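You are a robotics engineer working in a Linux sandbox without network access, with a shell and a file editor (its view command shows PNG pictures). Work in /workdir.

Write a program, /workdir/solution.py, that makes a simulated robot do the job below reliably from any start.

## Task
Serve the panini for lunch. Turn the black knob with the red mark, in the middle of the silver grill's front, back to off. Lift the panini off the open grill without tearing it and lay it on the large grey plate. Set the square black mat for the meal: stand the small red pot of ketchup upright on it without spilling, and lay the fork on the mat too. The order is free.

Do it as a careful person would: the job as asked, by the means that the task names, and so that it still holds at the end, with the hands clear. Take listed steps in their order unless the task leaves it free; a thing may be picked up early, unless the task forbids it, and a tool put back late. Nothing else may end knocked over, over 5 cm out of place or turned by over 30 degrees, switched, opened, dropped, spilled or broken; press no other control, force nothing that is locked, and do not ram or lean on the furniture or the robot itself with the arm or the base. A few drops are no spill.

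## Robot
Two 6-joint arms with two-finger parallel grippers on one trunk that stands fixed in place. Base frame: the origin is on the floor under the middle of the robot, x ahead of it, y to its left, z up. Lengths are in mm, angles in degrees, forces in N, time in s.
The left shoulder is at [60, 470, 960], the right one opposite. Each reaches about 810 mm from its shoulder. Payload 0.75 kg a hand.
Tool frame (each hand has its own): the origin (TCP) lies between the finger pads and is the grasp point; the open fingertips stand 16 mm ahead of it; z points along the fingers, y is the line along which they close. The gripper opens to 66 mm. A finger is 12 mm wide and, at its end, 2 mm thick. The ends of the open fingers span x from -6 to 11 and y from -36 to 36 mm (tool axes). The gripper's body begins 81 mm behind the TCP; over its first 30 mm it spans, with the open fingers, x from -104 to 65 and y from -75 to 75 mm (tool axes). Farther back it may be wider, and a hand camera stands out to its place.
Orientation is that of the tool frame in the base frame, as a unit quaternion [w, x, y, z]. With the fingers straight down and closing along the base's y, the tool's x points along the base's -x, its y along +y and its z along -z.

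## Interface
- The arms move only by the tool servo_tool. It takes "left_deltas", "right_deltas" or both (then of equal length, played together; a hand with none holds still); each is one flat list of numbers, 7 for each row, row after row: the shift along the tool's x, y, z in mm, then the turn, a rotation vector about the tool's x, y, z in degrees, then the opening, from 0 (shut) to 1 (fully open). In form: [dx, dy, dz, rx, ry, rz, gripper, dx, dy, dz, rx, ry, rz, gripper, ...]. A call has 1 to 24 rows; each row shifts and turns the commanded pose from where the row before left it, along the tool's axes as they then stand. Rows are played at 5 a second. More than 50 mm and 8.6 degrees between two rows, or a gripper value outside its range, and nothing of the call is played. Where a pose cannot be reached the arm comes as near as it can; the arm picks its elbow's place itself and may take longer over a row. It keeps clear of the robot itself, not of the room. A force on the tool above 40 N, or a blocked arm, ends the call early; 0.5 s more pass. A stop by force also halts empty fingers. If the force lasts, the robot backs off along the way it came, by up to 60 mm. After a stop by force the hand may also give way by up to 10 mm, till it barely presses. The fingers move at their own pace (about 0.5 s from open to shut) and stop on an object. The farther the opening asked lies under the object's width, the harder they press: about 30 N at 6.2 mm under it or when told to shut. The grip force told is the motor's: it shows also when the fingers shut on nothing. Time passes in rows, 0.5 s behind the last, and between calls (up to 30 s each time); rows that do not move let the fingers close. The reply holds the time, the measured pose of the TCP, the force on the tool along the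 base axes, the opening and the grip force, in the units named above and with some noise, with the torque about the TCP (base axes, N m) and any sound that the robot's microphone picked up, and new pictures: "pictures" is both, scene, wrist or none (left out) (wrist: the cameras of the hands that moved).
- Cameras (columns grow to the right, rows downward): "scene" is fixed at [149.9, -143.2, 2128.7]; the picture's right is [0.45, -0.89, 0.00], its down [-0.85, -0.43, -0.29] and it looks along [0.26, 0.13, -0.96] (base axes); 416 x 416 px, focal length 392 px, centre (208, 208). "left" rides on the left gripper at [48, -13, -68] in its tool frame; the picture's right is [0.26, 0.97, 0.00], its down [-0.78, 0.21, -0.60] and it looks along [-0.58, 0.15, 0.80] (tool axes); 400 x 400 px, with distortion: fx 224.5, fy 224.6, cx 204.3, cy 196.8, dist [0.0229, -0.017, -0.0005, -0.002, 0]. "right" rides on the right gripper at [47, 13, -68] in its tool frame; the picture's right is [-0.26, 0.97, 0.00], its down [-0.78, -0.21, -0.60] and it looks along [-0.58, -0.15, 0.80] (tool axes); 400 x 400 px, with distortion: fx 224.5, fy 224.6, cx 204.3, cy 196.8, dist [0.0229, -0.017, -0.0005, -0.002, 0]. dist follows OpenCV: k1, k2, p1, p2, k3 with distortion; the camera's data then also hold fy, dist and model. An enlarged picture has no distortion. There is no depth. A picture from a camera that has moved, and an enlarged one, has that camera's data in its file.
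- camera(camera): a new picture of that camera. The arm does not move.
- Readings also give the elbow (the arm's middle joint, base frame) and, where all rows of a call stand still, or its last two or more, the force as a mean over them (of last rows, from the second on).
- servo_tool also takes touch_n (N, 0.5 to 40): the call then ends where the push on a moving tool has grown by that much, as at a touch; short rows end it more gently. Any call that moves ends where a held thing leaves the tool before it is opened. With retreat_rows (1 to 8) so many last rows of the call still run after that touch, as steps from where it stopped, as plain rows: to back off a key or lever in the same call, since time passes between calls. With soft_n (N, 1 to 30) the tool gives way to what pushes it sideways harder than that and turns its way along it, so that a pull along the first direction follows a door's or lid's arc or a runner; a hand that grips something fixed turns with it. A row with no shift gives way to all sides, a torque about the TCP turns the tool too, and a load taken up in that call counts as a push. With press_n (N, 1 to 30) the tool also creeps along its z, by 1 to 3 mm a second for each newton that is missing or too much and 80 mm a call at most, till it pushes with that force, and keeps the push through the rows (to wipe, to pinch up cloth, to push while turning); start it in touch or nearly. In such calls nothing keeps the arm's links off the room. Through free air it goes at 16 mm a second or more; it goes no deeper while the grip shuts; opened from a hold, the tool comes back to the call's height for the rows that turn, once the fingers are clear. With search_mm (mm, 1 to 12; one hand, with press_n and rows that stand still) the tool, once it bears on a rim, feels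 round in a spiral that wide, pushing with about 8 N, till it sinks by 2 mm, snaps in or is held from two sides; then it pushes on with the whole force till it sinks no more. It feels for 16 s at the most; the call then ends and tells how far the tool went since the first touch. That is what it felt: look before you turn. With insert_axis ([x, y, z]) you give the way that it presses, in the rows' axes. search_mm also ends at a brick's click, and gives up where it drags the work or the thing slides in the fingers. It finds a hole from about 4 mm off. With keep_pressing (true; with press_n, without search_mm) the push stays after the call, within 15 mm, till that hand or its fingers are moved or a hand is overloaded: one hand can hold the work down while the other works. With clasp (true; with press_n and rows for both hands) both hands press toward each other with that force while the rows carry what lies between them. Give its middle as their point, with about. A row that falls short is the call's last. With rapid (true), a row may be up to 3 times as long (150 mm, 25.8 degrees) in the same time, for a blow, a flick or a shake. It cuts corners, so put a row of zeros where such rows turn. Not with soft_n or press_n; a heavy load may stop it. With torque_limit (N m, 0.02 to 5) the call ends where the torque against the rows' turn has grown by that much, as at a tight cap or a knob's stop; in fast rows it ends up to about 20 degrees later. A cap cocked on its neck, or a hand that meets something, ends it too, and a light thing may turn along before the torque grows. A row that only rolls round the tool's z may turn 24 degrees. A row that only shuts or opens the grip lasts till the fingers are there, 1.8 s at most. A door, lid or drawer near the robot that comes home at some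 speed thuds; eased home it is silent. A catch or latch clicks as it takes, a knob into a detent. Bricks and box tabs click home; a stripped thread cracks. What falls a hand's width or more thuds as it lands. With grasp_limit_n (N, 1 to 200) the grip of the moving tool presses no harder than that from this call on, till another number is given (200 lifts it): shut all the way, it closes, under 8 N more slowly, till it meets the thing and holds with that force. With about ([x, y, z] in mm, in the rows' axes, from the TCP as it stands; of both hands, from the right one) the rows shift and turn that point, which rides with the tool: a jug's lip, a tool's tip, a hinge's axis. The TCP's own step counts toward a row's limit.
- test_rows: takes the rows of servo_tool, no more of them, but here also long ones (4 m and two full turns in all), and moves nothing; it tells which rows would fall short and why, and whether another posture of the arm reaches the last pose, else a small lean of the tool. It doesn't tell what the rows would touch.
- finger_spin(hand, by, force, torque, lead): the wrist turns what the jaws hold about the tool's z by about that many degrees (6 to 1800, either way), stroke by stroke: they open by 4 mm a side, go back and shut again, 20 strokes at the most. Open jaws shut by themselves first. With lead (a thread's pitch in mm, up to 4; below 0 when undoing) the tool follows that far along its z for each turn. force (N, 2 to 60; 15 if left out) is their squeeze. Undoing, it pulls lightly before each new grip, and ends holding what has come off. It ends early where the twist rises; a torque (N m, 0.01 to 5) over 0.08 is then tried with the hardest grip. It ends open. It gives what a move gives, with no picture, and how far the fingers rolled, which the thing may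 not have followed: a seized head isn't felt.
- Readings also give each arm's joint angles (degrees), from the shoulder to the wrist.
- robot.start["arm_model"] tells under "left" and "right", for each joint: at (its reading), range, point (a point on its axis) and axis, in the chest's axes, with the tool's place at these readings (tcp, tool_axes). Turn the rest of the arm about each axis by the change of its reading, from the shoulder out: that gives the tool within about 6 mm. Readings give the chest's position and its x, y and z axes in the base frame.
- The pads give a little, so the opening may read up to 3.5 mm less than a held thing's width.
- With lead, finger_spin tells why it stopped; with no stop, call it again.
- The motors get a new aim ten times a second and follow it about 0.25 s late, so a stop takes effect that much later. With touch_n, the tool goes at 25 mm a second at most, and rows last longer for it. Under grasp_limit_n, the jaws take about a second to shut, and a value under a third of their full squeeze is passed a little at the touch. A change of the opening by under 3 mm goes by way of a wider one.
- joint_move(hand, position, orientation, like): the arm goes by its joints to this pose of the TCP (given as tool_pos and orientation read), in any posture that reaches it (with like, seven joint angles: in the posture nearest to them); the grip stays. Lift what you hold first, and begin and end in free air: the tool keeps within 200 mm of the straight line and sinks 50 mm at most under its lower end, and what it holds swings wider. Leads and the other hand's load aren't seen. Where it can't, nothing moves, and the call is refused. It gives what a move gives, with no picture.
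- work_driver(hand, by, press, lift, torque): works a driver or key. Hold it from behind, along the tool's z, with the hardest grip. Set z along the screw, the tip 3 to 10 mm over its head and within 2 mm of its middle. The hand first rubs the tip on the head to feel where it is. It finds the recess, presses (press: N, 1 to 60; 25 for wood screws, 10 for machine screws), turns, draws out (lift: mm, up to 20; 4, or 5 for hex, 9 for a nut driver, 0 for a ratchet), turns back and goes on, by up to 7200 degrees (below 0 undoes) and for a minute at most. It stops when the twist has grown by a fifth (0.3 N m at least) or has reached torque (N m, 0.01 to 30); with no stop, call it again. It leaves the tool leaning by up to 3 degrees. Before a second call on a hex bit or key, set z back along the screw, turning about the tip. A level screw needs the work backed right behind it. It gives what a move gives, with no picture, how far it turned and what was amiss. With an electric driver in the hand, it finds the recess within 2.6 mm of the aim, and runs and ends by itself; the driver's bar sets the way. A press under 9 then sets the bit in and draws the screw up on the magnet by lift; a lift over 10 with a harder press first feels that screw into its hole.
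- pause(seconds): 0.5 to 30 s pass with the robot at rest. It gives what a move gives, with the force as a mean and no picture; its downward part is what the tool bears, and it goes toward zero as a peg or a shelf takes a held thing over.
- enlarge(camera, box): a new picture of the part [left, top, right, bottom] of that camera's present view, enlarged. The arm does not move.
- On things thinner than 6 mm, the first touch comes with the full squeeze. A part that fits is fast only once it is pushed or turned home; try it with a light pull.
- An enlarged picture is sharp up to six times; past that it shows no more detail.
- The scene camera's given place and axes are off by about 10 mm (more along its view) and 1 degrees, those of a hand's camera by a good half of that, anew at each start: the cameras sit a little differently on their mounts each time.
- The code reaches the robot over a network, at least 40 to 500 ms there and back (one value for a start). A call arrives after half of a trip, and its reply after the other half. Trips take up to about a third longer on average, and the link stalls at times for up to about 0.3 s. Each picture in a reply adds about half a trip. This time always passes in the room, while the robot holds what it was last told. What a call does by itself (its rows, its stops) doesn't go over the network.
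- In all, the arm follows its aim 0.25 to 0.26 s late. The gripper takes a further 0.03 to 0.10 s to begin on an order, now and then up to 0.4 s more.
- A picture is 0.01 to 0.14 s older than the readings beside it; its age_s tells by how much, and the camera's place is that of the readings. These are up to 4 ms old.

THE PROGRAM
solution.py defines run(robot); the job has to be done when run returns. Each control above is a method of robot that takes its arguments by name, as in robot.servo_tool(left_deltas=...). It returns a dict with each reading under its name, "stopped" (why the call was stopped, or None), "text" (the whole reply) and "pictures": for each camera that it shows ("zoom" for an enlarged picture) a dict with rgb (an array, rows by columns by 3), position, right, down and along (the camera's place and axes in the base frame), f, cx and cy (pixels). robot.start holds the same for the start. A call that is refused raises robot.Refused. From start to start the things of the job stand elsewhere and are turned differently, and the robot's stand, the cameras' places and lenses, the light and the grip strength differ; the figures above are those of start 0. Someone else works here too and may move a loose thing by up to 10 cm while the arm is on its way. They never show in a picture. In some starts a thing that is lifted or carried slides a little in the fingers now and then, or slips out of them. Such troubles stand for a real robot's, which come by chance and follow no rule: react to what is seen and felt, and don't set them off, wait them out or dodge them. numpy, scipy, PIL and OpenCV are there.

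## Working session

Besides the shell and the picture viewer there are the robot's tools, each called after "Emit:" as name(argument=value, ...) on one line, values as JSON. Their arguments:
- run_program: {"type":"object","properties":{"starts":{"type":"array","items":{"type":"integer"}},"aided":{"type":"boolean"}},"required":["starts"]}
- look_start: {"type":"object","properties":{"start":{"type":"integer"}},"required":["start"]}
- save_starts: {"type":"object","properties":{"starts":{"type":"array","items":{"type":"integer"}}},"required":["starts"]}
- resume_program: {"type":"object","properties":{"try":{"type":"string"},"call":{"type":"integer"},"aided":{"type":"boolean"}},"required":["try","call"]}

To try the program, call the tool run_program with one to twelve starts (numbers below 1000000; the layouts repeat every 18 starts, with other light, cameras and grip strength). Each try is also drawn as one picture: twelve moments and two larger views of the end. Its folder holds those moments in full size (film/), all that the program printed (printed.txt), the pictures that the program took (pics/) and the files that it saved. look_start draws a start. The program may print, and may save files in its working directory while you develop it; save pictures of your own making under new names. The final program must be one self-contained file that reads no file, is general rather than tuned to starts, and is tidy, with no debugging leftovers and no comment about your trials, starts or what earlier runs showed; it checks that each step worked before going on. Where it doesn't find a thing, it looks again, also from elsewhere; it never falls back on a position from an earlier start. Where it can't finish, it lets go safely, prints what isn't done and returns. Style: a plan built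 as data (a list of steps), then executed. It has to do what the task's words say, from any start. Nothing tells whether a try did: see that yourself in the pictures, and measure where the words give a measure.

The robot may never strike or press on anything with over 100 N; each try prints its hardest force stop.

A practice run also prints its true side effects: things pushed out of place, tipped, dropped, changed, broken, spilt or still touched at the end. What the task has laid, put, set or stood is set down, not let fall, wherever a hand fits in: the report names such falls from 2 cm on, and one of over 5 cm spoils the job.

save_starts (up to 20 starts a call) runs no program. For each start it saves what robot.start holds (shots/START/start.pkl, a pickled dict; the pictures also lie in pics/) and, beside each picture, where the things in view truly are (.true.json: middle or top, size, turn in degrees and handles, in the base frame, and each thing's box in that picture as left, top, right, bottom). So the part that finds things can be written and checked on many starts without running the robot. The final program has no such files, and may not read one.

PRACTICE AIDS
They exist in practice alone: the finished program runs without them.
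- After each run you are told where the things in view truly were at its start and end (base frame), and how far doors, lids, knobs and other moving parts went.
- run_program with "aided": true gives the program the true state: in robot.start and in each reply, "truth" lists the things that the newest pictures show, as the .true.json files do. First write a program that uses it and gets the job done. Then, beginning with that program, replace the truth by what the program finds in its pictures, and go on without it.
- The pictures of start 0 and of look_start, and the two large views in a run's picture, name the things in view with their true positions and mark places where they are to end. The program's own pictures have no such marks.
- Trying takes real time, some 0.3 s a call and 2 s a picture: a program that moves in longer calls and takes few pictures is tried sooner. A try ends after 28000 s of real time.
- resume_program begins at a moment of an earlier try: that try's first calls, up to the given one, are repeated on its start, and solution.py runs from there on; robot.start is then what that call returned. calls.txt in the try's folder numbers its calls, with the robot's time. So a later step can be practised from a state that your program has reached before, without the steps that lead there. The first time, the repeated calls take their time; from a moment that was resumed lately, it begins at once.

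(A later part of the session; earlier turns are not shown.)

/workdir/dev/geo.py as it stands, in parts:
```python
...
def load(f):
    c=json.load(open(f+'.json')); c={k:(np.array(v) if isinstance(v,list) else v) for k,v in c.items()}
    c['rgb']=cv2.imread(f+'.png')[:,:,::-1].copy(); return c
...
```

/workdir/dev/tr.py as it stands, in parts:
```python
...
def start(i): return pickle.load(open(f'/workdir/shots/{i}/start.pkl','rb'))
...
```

```bash
cd /workdir; cat dev/err.py dev/pm2.py dev/tr.py dev/mk.py; cat solution.py
```

```text
import sys; sys.path.insert(0,'dev')
from vis import *; import pickle; from lib import Kin
np.set_printoptions(suppress=True,precision=1,linewidth=170)
sh,MX=pickle.load(open('dev/fing.pkl','rb'))
def models(T,a=150,b=146):
    m=T['table mat'];y=np.radians(m['yaw']);u=np.array([np.cos(y),np.sin(y),0]);v=np.array([-u[1],u[0],0]);c=np.array(m['top'])-[0,0,2]
    P=[];Tn=[]
    for e,f,ha,hb in [(u,v,a,b),(-u,-v,a,b),(v,-u,b,a),(-v,u,b,a)]:
        for t in np.linspace(-0.9,0.9,25): P.append(c+e*ha+f*hb*t);Tn.append(-f)
    c=np.array(T['dinner plate']['centre'])
    for t in np.linspace(0,2*np.pi,70,endpoint=False):
        P.append([c[0]+134*np.cos(t),c[1]+134*np.sin(t),933]);Tn.append([np.sin(t),-np.cos(t),0])
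    return np.array(P),np.array(Tn)
def fmask(c,h,mp,mR,w):
    m=np.zeros((400,400),np.uint8)
    for s in(-1,1):
        P=np.array([[5.3,s*(w/2+.8),16],[5.3+.22*55,s*(w/2+.8+.4*55),-39],[30,s*(w/2+30),-50],[0,s*(w/2+30),-70],[-5.3-.18*70,s*(w/2),-54],[-5.3,s*(w/2+.8),16]])
        cv2.fillPoly(m,[pix(c,(P-mp)@mR).astype(np.int32)],1)
    return cv2.dilate(m,np.ones((9,9)))>0
OUT={};ims=[]
for r in(0,3,16):
    d=pickle.load(open(f'runs/010_start{r}/data.pkl','rb'));T={t['name']:t for t in d['start']['truth']};P,Tn=models(T)
    for e in d['D']:
        if e.get('cal'): continue
        o=e['o'];h=e['h'];c=o['pictures'][h];x=MX[(r,h)];mp,mR=nominal(h);mp=mp+x[:3];mR=rv2R(x[3:])@mR
        p=np.array(o[h+'_tool_pos']);R=quatR(o[h+'_orientation']);g=gray(c);fm=fmask(c,h,mp,mR,66)
        def pr(x,P):
            R2=rv2R(x[3:])@R;return ((P-(p+x[:3]+R2@mp))@(R2@mR))
        x=np.zeros(6)
        def vis(x):
            q=pr(x,P);uv=pix(c,q);k=(q[:,2]>50)&(np.abs(q[:,:2]).max(1)<1.1*q[:,2])&(uv.min(1)>3)&(uv.max(1)<396);ui=np.clip(uv,0,399).astype(int)
            k&=~fm[ui[:,1],ui[:,0]];return k,uv[k],normals(uv,pix(c,pr(x,P+Tn)))[k]
        k,uv,n=vis(x);s,sc=shift_search(g,uv,n,30,0.06);x=solve(lambda x:(pix(c,pr(x,P[k]))-uv-s).ravel(),x,[5,5,5,3,3,3],100,1)
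        for reach in(14,10,6,4,3):
            k,uv,n=vis(x);q,ok=find_edges(g,uv,n,reach)
            f=lambda x:((pix(c,pr(x,P[k]))-q)*n).sum(1)[ok]/2
            x=solve(f,x,[10,10,10,4,4,4],reach/6,2)
        OUT.setdefault((r,h),[]).append((e['q'],p,R,x,np.median(abs(f(x)))*2,ok.sum()))
        if r==3: print(r,h,e['q'].round(0),'dp',x[:3],'dR',x[3:],'tool',R.T@x[3:],'%.2f'%(np.median(abs(f(x)))*2),ok.sum())
        im=c['rgb'][:,:,::-1].copy()
        for u,v in vis(x)[1]: cv2.circle(im,(int(u+.5),int(v+.5)),1,(0,255,0),-1)
        ims.append(im)
pickle.dump(OUT,open('dev/err.pkl','wb'))
ims=ims[36:72:3];cv2.imwrite('v/a.png',np.vstack([np.hstack(ims[i:i+4]) for i in (0,4,8)]))
import sys; sys.path.insert(0,'dev')
exec(open('src/p1_geo.py').read()+open('src/p2_view.py').read())
from vis import nominal,find_edges,normals,solve; import pickle
np.set_printoptions(suppress=True,precision=2,linewidth=170)
sh,MX=pickle.load(open('dev/fing.pkl','rb'))
d=pickle.load(open('runs/017_start3/data.pkl','rb'))
E=[e for e in d['D'] if e['tag']=='knob']
x=MX[(3,'right')];mp,mR=nominal('right');mp=mp+x[:3]+[2.5,0,0];mR=turn(x[3:])@mR
S=np.array([60,-470,960.])
O=np.array([631,-298,955.7]);A=np.stack([[0,1,0],[.1736,0,.9848],[-.9848,0,.1736]],1)
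t=np.linspace(0,2*np.pi,40,endpoint=False)
def model(m):
    P=[];T=[]
    def circ(u,v,n,r,s): P.append(np.c_[u+r*np.cos(t),v+r*np.sin(t),n+0*t]);T.append(s*np.c_[-np.sin(t),np.cos(t),0*t])
    def line(u0,u1,v,n,s): u=np.linspace(u0,u1,25);P.append(np.c_[u,v+0*u,n+0*u]);T.append(s*np.c_[1+0*u,0*u,0*u])
    circ(0,0,m[0],m[1],1);circ(-72,m[2],m[0],m[3],1);circ(m[4],m[5],m[6],m[7],-1);circ(m[8],m[9],m[10],m[11],-1)
    line(-110,110,m[12],m[13],1);line(-100,100,m[14],m[15],-1)
    return np.vstack(P)@A.T+O,np.vstack(T)@A.T
m0=np.array([3,19.7,-.5,19.5,69.5,-.3,3,18.7,34,-21.3,1,3,38,4,-35,0])
V=[]
for e in E:
    for c in (e['z'],e['o']['pictures']['right']):
        V.append((len(V)//2,View(c)))
X0=pickle.load(open('dev/pm.pkl','rb'))
def stand(e,off,x):
    p,R=forward(S,e['q']+off);R=turn(x[3:])@R;return p+x[:3]+R@mp,R@mR
def pr(i,v,P,par):
    p,R=stand(E[i],par[16:22],par[25:].reshape(-1,6)[i]);return v.lens((P+par[22:25]-p)@R)
par=np.r_[m0,1.6,.8,-.7,-3.7,-.5,-3.2,np.zeros(3+42)];par0=par.copy()
sig=np.r_[[3]*16,[2]*6,4,4,3,np.tile([1,1,1,.3,.3,.3],7)]
pts=[[(316,134),(248,104)],[(333,169),(250,129)],[(361,196),(259,147)],[(313,229),(249,178)],[(211,248),(160,194)],[(384,129),(266,104)],[(352,194),(278,174)]]
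def r0(par): return np.concatenate([(pr(i,V[2*i][1],np.array([par[4:7],par[8:11],[0,0,3]])@A.T+O,par)-(pts[i]+[(lambda p,R:V[2*i][1].lens((np.array([0,0,3])@A.T+O-p)@R))(*(lambda p,R:(p+X0[i][:3]+turn(X0[i][3:])@R@(mp-[2.5,0,0]),turn(X0[i][3:])@R@mR))(*forward(S,E[i]['q'])))])).ravel() for i in range(7)])
par=solve(r0,par,np.r_[[.01]*16,sig[16:]],10,3,par0)
for reach in (8,6,4,3,2,2):
    P,T=model(par[:16]);Q=[]
    for i,v in V:
        uv=pr(i,v,P,par);n=normals(uv,pr(i,v,P+T*.3,par));g=v.channel(lightness)
        q,ok=find_edges(g,uv,n,reach,0.04)
        gg=np.log(v.rgb[...,1]+20)-np.log(v.rgb[...,0]+20);q2,ok2=find_edges(gg,uv,n,reach,0.02);q[120:160]=q2[120:160];ok[120:160]=ok2[120:160]
        Q.append((q,n,ok))
    def res(par):
        P,T=model(par[:16]);return np.concatenate([((pr(i,v,P,par)-q)*n).sum(1)[ok] for (i,v),(q,n,ok) in zip(V,Q)])/1.5
    par=solve(res,par,sig,reach/5,2,par0);r=res(par)*1.5;print(reach,np.median(abs(r)),par[:25])
print(par[25:].reshape(-1,6))
P,T=model(par[:16]);ims=[]
for i,v in V[::2][:6]:
    im=cv2.resize(v.picture['rgb'][:,:,::-1],None,fx=1.5,fy=1.5,interpolation=cv2.INTER_CUBIC)
    for u,w in pr(i,v,P,par): cv2.circle(im,(int(u*1.5+.75),int(w*1.5+.75)),1,(255,0,255),-1)
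    ims.append(im)
cv2.imwrite('v/a.png',np.vstack([np.hstack(ims[i:i+3]) for i in(0,3)]))
pickle.dump((par,[stand(E[i],par[16:22],par[25:].reshape(-1,6)[i]) for i in range(7)]),open('dev/pm2.pkl','wb'))
import json,pickle,numpy as np
def truth(i):
    d={}
    for c in ['scene','left','right']:
        for t in json.load(open(f'/workdir/shots/{i}/pics/000_{c}.true.json'))['things']:
            d.setdefault(t['name'],t)
    return d
def start(i): return pickle.load(open(f'/workdir/shots/{i}/start.pkl','rb'))
if __name__=='__main__':
  for i in range(18):
    d=truth(i); s=start(i)
    k=d.get('function dial'); p=d['panini']; 
    c=np.array(p['corners']); e=c[1]-c[0]
    f=lambda v:' '.join('%d'%x for x in v)
    print(i,'dial',k and (f(k['centre']),k['axis'],k['now']),'pan',f(p['centre']),'yaw %.0f'%np.degrees(np.arctan2(e[1],e[0])),'%.0f %.0f'%(np.linalg.norm(e),np.linalg.norm(c[2]-c[1])),p['top_z'],'|plate',f(d['dinner plate']['centre']),f(d['dinner plate']['size']),'|ram',f(d['ramekin']['centre']),f(d['ramekin']['size']),'|mat',f(d['table mat']['top']),d['table mat']['yaw'],'|fork',f(d['fork']['centre']),d['fork']['yaw'],f(d['fork']['size']),[n for n in d if n not in('function dial','panini','dinner plate','ramekin','table mat','fork')])
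import sys,cv2,numpy as np,os
# mk.py out cols scale files...
out,cols,sc=sys.argv[1],int(sys.argv[2]),float(sys.argv[3])
ims=[]
for f in sys.argv[4:]:
    im=cv2.imread(f); im=cv2.resize(im,(int(400*sc),int(400*sc)),interpolation=cv2.INTER_CUBIC if sc>=1 else cv2.INTER_AREA)
    cv2.putText(im,f.split('/')[1][:16]+' '+os.path.basename(f)[:-4] if f.count('/')>1 else f,(4,14),0,0.45,(0,255,255),1); ims.append(im)
while len(ims)%cols: ims.append(ims[0]*0)
cv2.imwrite('/workdir/v/'+out+'.png',np.vstack([np.hstack(ims[i:i+cols]) for i in range(0,len(ims),cols)]))
import sys; sys.path.insert(0,'/workdir/dev')
from lib import *
def run(robot):
    T={t['name']:t for t in robot.start['truth']}
    K0=np.array(T['function dial']['centre']); RM=np.array(T['ramekin']['centre']); FK=np.array(T['fork']['centre']); fy=T['fork']['yaw']
    D=[]
    def shot(a,tag):
        a.hold('wrist'); z=robot.enlarge(camera=a.h,box=[70,10,330,270])['pictures']['zoom']; D.append(dict(h=a.h,o=a.o,q=a.q,z=z,tag=tag)); a.rep(tag)
    a=Arm(robot,'right'); a.jm([450,-450,1150],frame(0,70))
    for yaw,pitch,back,off in [(0,45,120,[0,0,0]),(0,40,70,[0,0,0]),(0,40,35,[0,0,0]),(30,40,50,[0,0,0]),(55,40,50,[-20,20,0]),(-30,40,50,[0,0,0]),(0,75,90,[-20,0,0])]:
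        R=frame(yaw,pitch); a.go(K0+[-10,0,3]+off-R[:,2]*back,R,quiet=True); shot(a,'knob')
    a.go([350,-470,1150],frame(0,80),quiet=True)
    a=Arm(robot,'left'); a.jm([350,430,1150],frame(0,85))
    az=np.degrees(np.arctan2(RM[1]-470,RM[0]-60))
    for yaw,pitch,P in [(az,90,RM+[30,0,110]),(az,60,RM+[0,0,90]),(az,55,RM+[0,0,50]),(az,42,RM+[-25,25,25])]:
        a.go(P,frame(yaw,pitch),quiet=True); shot(a,'ram')
    a.go(a.p+[0,0,100],quiet=True)
    d=np.array([np.cos(np.radians(fy)),np.sin(np.radians(fy)),0]); n=np.array([d[1],-d[0],0])
    for yaw,pitch,P in [(fy,90,FK+[0,0,120]+d*60),(fy,60,FK+[0,0,80]),(fy,60,FK+[0,0,40]-d*27),(fy-90,70,FK+[0,0,80]),(fy-90,42,FK+[0,0,25]-n*30)]:
        a.go(P,frame(yaw,pitch),quiet=True); shot(a,'fork')
    pickle.dump(dict(D=D,start=robot.start),open('data.pkl','wb'))
```

View /workdir/start0/pics/000_scene.png

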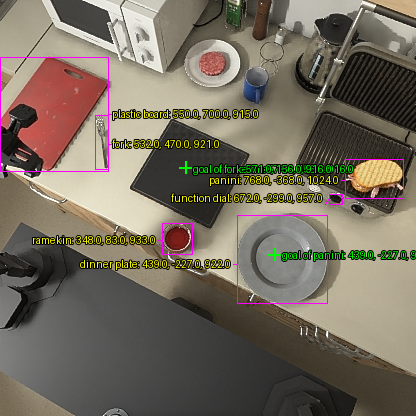

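```bash
cd /workdir; python dev/tr.py | cut -c1-260; python - <<'E'
import pickle,cv2,numpy as np,json
d=pickle.load(open('runs/017_start3/data.pkl','rb'))
ims=[e['o']['pictures'][e['h']]['rgb'][:,:,::-1] for e in d['D'] if e['tag']!='knob']
ims+= [e['z']['rgb'][:,:,::-1] for e in d['D'] if e['tag']=='fork'][:3]
cv2.imwrite('v/a.png',np.vstack([np.hstack(ims[i:i+4]) for i in (0,4,8)]))
for t in d['start']['truth']: print(json.dumps(t)[:420])
E
```

```text
0 dial ('672 -299 957', [0.98, 0.0, -0.17], 80.5) pan 768 -368 1024 yaw 126 124 55 1044.0 |plate 439 -227 922 270 266 25 |ram 348 83 933 90 88 46 |mat 571 156 916 -90.0 |fork 532 470 921 38.0 195 25 22 ['plastic board']
1 dial ('622 -349 957', [0.98, 0.0, -0.17], 80.5) pan 718 -418 1024 yaw 126 124 55 1044.0 |plate 430 -187 922 270 266 25 |ram 377 177 933 90 88 46 |mat 618 229 916 179.0 |fork 344 428 921 154.0 195 25 22 ['plastic board']
2 dial ('622 -398 957', [0.98, 0.0, -0.17], 80.5) pan 718 -468 1024 yaw 126 124 56 1044.0 |plate 381 -282 922 270 266 25 |ram 332 108 933 90 88 46 |mat 560 80 916 -90.0 |fork 500 320 921 -180.0 195 25 22 ['plastic board']
3 dial ('622 -298 957', [0.98, 0.0, -0.17], 80.5) pan 718 -368 1024 yaw 126 124 56 1044.0 |plate 394 -169 922 270 266 25 |ram 320 214 933 90 88 46 |mat 586 177 916 4.0 |fork 500 475 921 37.0 195 25 22 ['plastic board']
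4 dial ('622 -248 957', [0.98, 0.0, -0.17], 80.5) pan 718 -318 1024 yaw 126 124 56 1044.0 |plate 398 -157 922 270 266 25 |ram 348 227 933 90 88 46 |mat 560 230 916 -90.0 |fork 418 490 921 -77.0 195 25 22 ['plastic board']
5 dial ('622 -248 957', [0.98, 0.0, -0.17], 80.5) pan 718 -318 1024 yaw 126 124 56 1044.0 |plate 422 -96 922 270 266 25 |ram 336 273 933 90 88 46 |mat 610 266 916 8.0 |fork 353 528 921 -150.0 195 25 22 ['heat dial', 'top right drawer unit drawer']
6 dial ('622 -248 957', [0.98, 0.0, -0.17], 80.5) pan 718 -318 1024 yaw 126 124 56 1044.0 |plate 420 -164 922 270 266 25 |ram 301 265 933 90 88 46 |mat 571 258 916 -159.0 |fork 494 529 921 178.0 195 25 22 ['heat dial', 'plastic board', 'top right drawer unit d
7 dial ('622 -298 957', [0.98, 0.0, -0.17], 80.5) pan 718 -368 1024 yaw 126 124 56 1044.0 |plate 375 -228 922 270 266 25 |ram 300 90 933 90 88 46 |mat 560 180 916 -90.0 |fork 512 461 921 126.0 195 25 22 ['plastic board']
8 dial ('622 -299 957', [0.98, 0.0, -0.17], 80.5) pan 718 -368 1024 yaw 126 124 55 1044.0 |plate 400 -247 922 270 266 25 |ram 301 88 933 90 88 46 |mat 584 133 916 -2.0 |fork 420 410 921 33.0 195 25 22 ['plastic board']
9 dial ('622 -248 957', [0.98, 0.0, -0.17], 80.5) pan 718 -318 1024 yaw 126 124 56 1044.0 |plate 421 -127 922 270 266 25 |ram 306 208 933 90 88 46 |mat 560 230 916 -90.0 |fork 520 511 921 -134.0 195 25 22 ['heat dial', 'top right drawer unit drawer']
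10 dial ('622 -299 957', [0.98, 0.0, -0.17], 80.5) pan 718 -368 1024 yaw 126 124 55 1044.0 |plate 412 -220 922 270 266 25 |ram 319 94 933 90 88 46 |mat 580 132 916 3.0 |fork 381 466 921 -147.0 195 25 22 ['plastic board']
11 dial ('672 -248 957', [0.98, 0.0, -0.17], 80.5) pan 768 -318 1024 yaw 126 124 56 1044.0 |plate 470 -93 922 270 266 25 |ram 364 202 933 90 88 46 |mat 610 230 916 -90.0 |fork 574 527 921 -135.0 195 25 22 ['heat dial', 'top right drawer unit drawer']
12 dial ('622 -299 957', [0.98, 0.0, -0.17], 80.5) pan 718 -368 1024 yaw 126 124 55 1044.0 |plate 423 -255 922 270 266 25 |ram 320 194 933 90 88 46 |mat 560 180 916 -90.0 |fork 496 391 921 -174.0 195 25 22 ['plastic board']
13 dial ('622 -248 957', [0.98, 0.0, -0.17], 80.5) pan 718 -318 1024 yaw 126 124 56 1044.0 |plate 440 -110 922 270 266 25 |ram 307 135 933 90 88 46 |mat 560 230 916 -90.0 |fork 410 520 921 -126.0 195 25 22 ['heat dial', 'top right drawer unit drawer']
14 dial ('622 -298 957', [0.98, 0.0, -0.17], 80.5) pan 718 -368 1024 yaw 126 124 56 1044.0 |plate 414 -164 922 270 266 25 |ram 348 179 933 90 88 46 |mat 577 168 916 -93.0 |fork 465 427 921 -36.0 195 25 22 ['plastic board']
15 dial ('672 -449 957', [0.98, 0.0, -0.17], 80.5) pan 768 -518 1024 yaw 126 124 55 1044.0 |plate 475 -406 922 270 266 25 |ram 369 -130 933 90 88 46 |mat 626 -10 916 6.0 |fork 423 286 921 -143.0 195 25 22 ['plastic board']
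16 dial ('622 -299 957', [0.98, 0.0, -0.17], 80.5) pan 718 -368 1024 yaw 126 124 55 1044.0 |plate 418 -143 922 270 266 25 |ram 335 216 933 90 88 46 |mat 560 180 916 -90.0 |fork 496 460 921 -93.0 195 25 22 ['plastic board']
17 dial ('622 -349 957', [0.98, 0.0, -0.17], 80.5) pan 718 -418 1024 yaw 126 124 55 1044.0 |plate 400 -248 922 270 266 25 |ram 336 125 933 90 88 46 |mat 572 139 916 89.0 |fork 500 344 921 164.0 195 25 22 ['plastic board']
{"name": "function dial", "centre": [622.0, -298.0, 957.0], "handles": [[619.0, -298.0, 958.0]], "moves": "turns", "axis": [0.98, 0.0, -0.17], "pivot": [631.0, -298.0, 956.0], "now": 80.5, "shut_open": [0.0, 80.0]}
{"name": "panini", "centre": [718.0, -368.0, 1024.0], "corners": [[773.0, -400.0, 1037.0], [702.0, -302.0, 1010.0], [659.0, -338.0, 1011.0], [730.0, -434.0, 1037.0]], "top_z": 1044.0}
{"name": "dinner plate", "centre": [394.0, -169.0, 922.0], "size": [270.0, 266.0, 25.0], "yaw": 84.0, "tilt": 0, "foot_top_z": [910.0, 935.0]}
{"name": "ramekin", "centre": [320.0, 214.0, 933.0], "size": [90.0, 88.0, 46.0], "yaw": -1.0, "tilt": 0, "foot_top_z": [910.0, 956.0]}
{"name": "table mat", "top": [586.0, 177.0, 916.0], "size": [240.0, 232.0], "yaw": 4.0}
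{"name": "fork", "centre": [500.0, 475.0, 921.0], "size": [195.0, 25.0, 22.0], "yaw": 37.0, "tilt": 0, "foot_top_z": [910.0, 932.0], "handles": [[478.0, 459.0, 917.0]]}
{"name": "plastic board", "centre": [500.0, 700.0, 915.0], "size": [380.0, 260.0, 11.0], "yaw": 0.0, "tilt": 0, "foot_top_z": [910.0, 921.0]}
```

View /workdir/v/a.png

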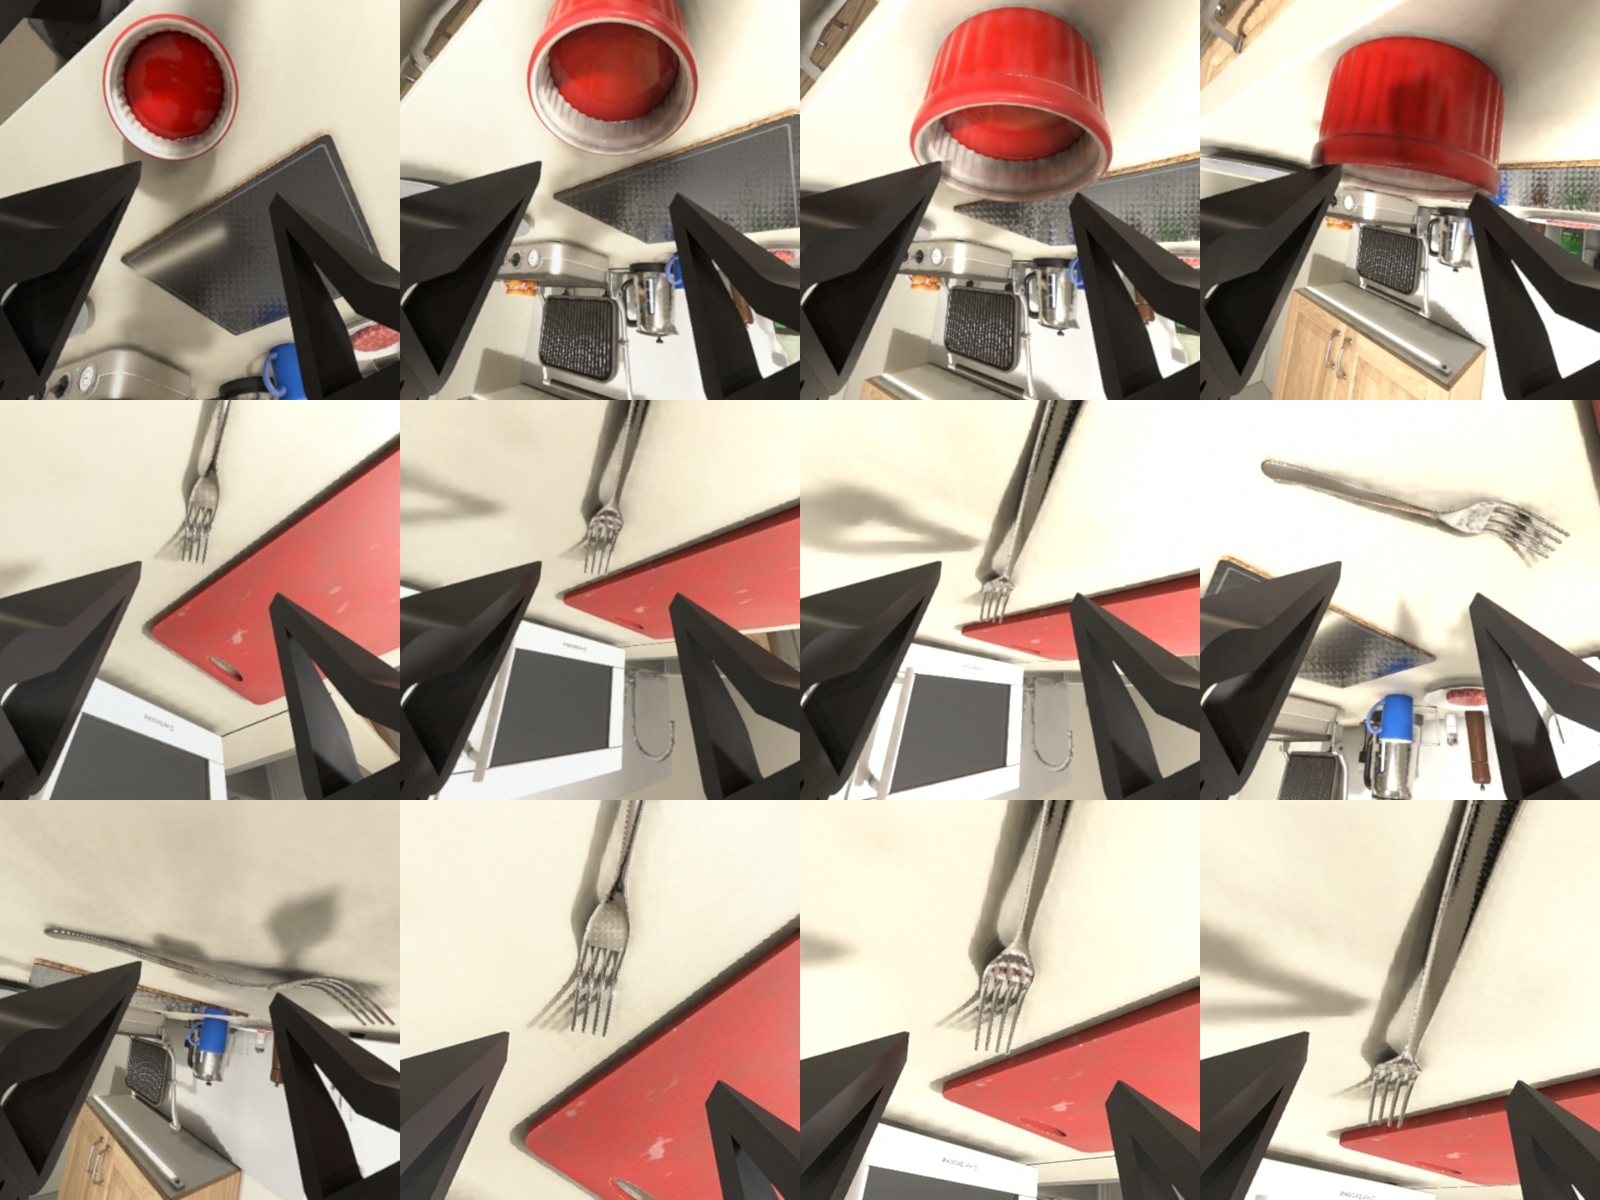

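```bash
cd /workdir; python - <<'E'
import pickle,numpy as np
s=pickle.load(open('shots/3/start.pkl','rb'))
for k,v in s.items():
    if k not in('pictures','text'): print(k,str(v)[:700])
print({k:(v if k!='rgb' else v.shape) for k,v in s['pictures']['scene'].items()})
for i in range(18):
    s=pickle.load(open(f'shots/{i}/start.pkl','rb')); c=s['pictures']['scene']
    print(i,s['chest position'],s['left_tool_pos'],s['right_tool_pos'],c['rgb'].shape,c['position'],c['f'],'dist' in c)
d=pickle.load(open('runs/017_start3/data.pkl','rb'))
print({k:(v if k!='rgb' else v.shape) for k,v in d['D'][0]['z'].items()})
print({k:(v if k!='rgb' else v.shape) for k,v in d['D'][0]['o']['pictures']['right'].items()})
print(d['D'][0]['o']['text'])
E
ls runs/002_start1 runs/011_start2 runs/012_start2/pics
```

```text
stopped None
clock 0.0
left_tool_pos [300.9, 469.8, 1190.4]
left_orientation [-0.003, -0.001, 1.0, 0.001]
left_ft_force [-0.2, 0.2, 0.5]
left_ft_torque [0.0, -0.03, 0.02]
left_opening 66.1
left_grasp_force 0.1
left_joint angles [0.1, -17.0, 0.0, 82.2, -0.1, 115.1, 0.1]
left_elbow [31.4, 468.3, 1265.7]
right_tool_pos [244.5, -667.5, 1185.5]
right_orientation [-0.01, 0.001, 1.0, 0.011]
right_ft_force [0.3, -0.5, 0.0]
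right_ft_torque [0.03, 0.02, 0.02]
right_opening 66.1
right_grasp_force 0.0
right_joint angles [-46.9, -11.1, 0.0, 77.6, -0.1, 115.2, -46.9]
right_elbow [58.7, -470.1, 1265.1]
chest position [0.0, 0.2, 960.0]
chest axes [[1.0, 0.0, 0.0], [0.0, 1.0, 0.0], [0.0, 0.0, 1.0]]
arm_model {'left': {'at': [0.09, -16.96, 0.0, 82.2, -0.06, 115.09, 0.13], 'range': [[-175.0, 175.0], [-104.0, 70.0], [0.0, 0.0], [2.0, 178.0], [-175.0, 175.0], [-105.0, 126.0], [-175.0, 175.0]], 'point': [[60.0, 470.0, -48.1], [60.0, 470.0, 0.0], [60.0, 470.0, 0.0], [29.5, 470.0, 304.3], [211.1, 469.8, 388.1], [301.9, 469.6, 430.0], [301.3, 469.7, 325.2]], 'axis': [[0.0, 0.0, -1.0], [0.0015, 1.0, 0.0], [0.0, 0.0, 0.0], [0.0015, 1.0, 0.0], [-0.9081, 0.0014, -0.4188], [0.0011, 1.0, 0.0009], [0.0058, -0.0009, 1.0]], 'slides': [False, False, False, False, False, False, False], 'tcp': [300.8, 469.8, 230.2], 'tool_axes': [[-1.0, -0.0019, 0.005], [-0.0019, 1.0, 0.0009], [-0.005, 0.0009, -1.0]]}, 'right': {'a
{'position': array([ 272.3,  -32.1, 2147. ]), 'right': array([ 0.6413, -0.7673,  0.    ]), 'down': array([-0.7613, -0.6363, -0.1244]), 'along': array([ 0.0955,  0.0798, -0.9922]), 'f': 327.7, 'cx': 208.0, 'cy': 208.0, 'age_s': 0.033, 'rgb': (416, 416, 3)}
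0 [0.1, 0.1, 959.9] [301.0, 470.3, 1192.3] [234.2, -676.5, 1188.9] (416, 416, 3) [ 149.9 -143.2 2128.7] 392.2 False
1 [0.1, -0.2, 959.9] [300.9, 469.7, 1192.1] [295.2, -195.6, 1195.4] (416, 416, 3) [ 747.8   76.9 2007. ] 317.7 False
2 [0.0, 0.1, 960.0] [300.9, 470.1, 1193.1] [198.5, -702.1, 1189.3] (416, 416, 3) [ 684.3  127.2 2088.2] 317.6 False
3 [0.0, 0.2, 960.0] [300.9, 469.8, 1190.4] [244.5, -667.5, 1185.5] (416, 416, 3) [ 272.3  -32.1 2147. ] 327.7 False
4 [0.0, 0.0, 960.0] [301.0, 469.9, 1192.6] [256.1, -656.4, 1188.7] (416, 416, 3) [ 678.2 -108.4 2131.8] 282.1 False
5 [0.1, -0.0, 960.1] [256.2, 136.5, 1195.6] [300.6, -469.9, 1158.0] (416, 416, 3) [ 669.3  125.2 2054.3] 313.1 False
6 [-0.2, 0.1, 960.0] [300.1, 470.1, 1158.5] [300.3, -470.5, 1158.2] (416, 416, 3) [  83.    -7.5 2008.1] 294.9 False
7 [-0.0, -0.1, 959.9] [300.3, 470.4, 1190.5] [233.4, -677.0, 1186.1] (416, 416, 3) [ 356.4 -259.7 2138.1] 429.2 False
8 [0.0, -0.0, 960.1] [301.1, 470.1, 1192.5] [225.7, -683.4, 1187.7] (416, 416, 3) [ 654.7 -336.  2065. ] 291.6 False
9 [-0.1, 0.1, 960.0] [256.5, 136.0, 1194.8] [300.5, -470.2, 1158.6] (416, 416, 3) [ 644.5  213.5 2026.5] 332.4 False
10 [-0.0, 0.2, 960.1] [301.0, 470.2, 1193.0] [229.5, -680.2, 1188.9] (416, 416, 3) [ 237.   -90.5 2145.1] 328.4 False
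11 [0.1, 0.1, 960.1] [265.2, 120.5, 1194.5] [300.5, -470.2, 1158.3] (416, 416, 3) [ 594.3  -41.6 2062.2] 276.9 False
12 [-0.0, -0.2, 959.9] [300.9, 469.7, 1192.6] [258.1, -132.7, 1195.5] (416, 416, 3) [ 701.4  155.3 1976.4] 310.3 False
13 [0.2, -0.1, 960.1] [257.6, 133.1, 1195.4] [300.3, -470.4, 1158.2] (416, 416, 3) [ 252.9  -15.3 2065.8] 319.1 False
14 [0.0, 0.0, 960.2] [300.4, 469.8, 1191.3] [259.7, -129.4, 1195.0] (416, 416, 3) [ 699.2 -180.4 1975.9] 358.2 False
15 [0.0, -0.1, 960.0] [301.2, 469.6, 1192.8] [166.5, -719.0, 1188.8] (416, 416, 3) [ 547.8 -189.4 2180.2] 250.7 False
16 [0.2, -0.1, 959.9] [300.8, 469.9, 1193.6] [243.9, -668.1, 1189.4] (416, 416, 3) [ 320.1  -53.5 2155.8] 364.8 False
17 [-0.1, -0.1, 960.0] [300.9, 469.3, 1192.1] [305.2, -181.1, 1194.8] (416, 416, 3) [ 710.3   50.5 2008.5] 319.0 False
{'position': array([ 444.7, -287. , 1059.8]), 'right': array([0.1792, 0.9669, 0.1816]), 'down': array([ 0.1319, -0.2065,  0.9695]), 'along': array([ 0.9749, -0.1498, -0.1645]), 'f': 346.9, 'cx': 205.5, 'cy': 287.0, 'age_s': 0.042, 'rgb': (400, 400, 3)}
{'position': array([ 444.7, -287. , 1059.7]), 'right': array([0.1791, 0.967 , 0.1814]), 'down': array([ 0.1321, -0.2063,  0.9695]), 'along': array([ 0.9749, -0.1497, -0.1647]), 'f': 224.5, 'cx': 204.3, 'cy': 196.8, 'fy': 224.6, 'dist': array([ 0.0229, -0.017 , -0.0005, -0.002 ,  0.    ]), 'model': 'radial', 'age_s': 0.034, 'rgb': (400, 400, 3)}
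clock: 5.3
left_tool_pos: [300.9, 469.9, 1190.3]
left_orientation: [-0.003, -0.001, 1.0, 0.0]
left_ft_force: [0.8, -0.7, -0.1]
left_ft_torque: [0.06, 0.03, 0.02]
left_opening: 66.1
left_grasp_force: 0.0
left_joint angles: [0.1, -17.0, 0.0, 82.2, 0.0, 115.1, 0.1]
left_elbow: [31.4, 468.3, 1265.7]
right_tool_pos: [525.6, -299.0, 1044.2]
right_orientation: [0.38, 0.0, 0.925, 0.001]
right_ft_force: [-7.4, -4.5, -6.2]
right_ft_torque: [0.15, -0.3, 0.18]
right_opening: 66.1
right_grasp_force: 0.1
right_joint angles: [27.7, 3.1, 0.0, 100.5, -30.8, 39.3, 45.2]
right_elbow: [127.0, -434.8, 1256.2]
right joints allow a turn about the tool's z of: [130.0, -220.0]
chest position: [0.0, 0.2, 960.0]
chest axes: [[1.0, 0.0, 0.0], [0.0, 1.0, 0.0], [0.0, 0.0, 1.0]]
runs/002_start1:
pics

runs/011_start2:
pics

runs/012_start2/pics:
000_left.json
000_left.png
000_right.json
000_right.png
000_scene.json
000_scene.png
002_right.json
002_right.png
003_right.json
003_right.png
005_right.json
005_right.png
006_right.json
006_right.png
007_right.json
007_right.png
008_right.json
008_right.png
010_right.json
010_right.png
011_right.json
011_right.png
012_right.json
012_right.png
013_zoom.json
013_zoom.png
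014_right.json
014_right.png
016_right.json
016_right.png
017_right.json
017_right.png
018_zoom.json
018_zoom.png
```

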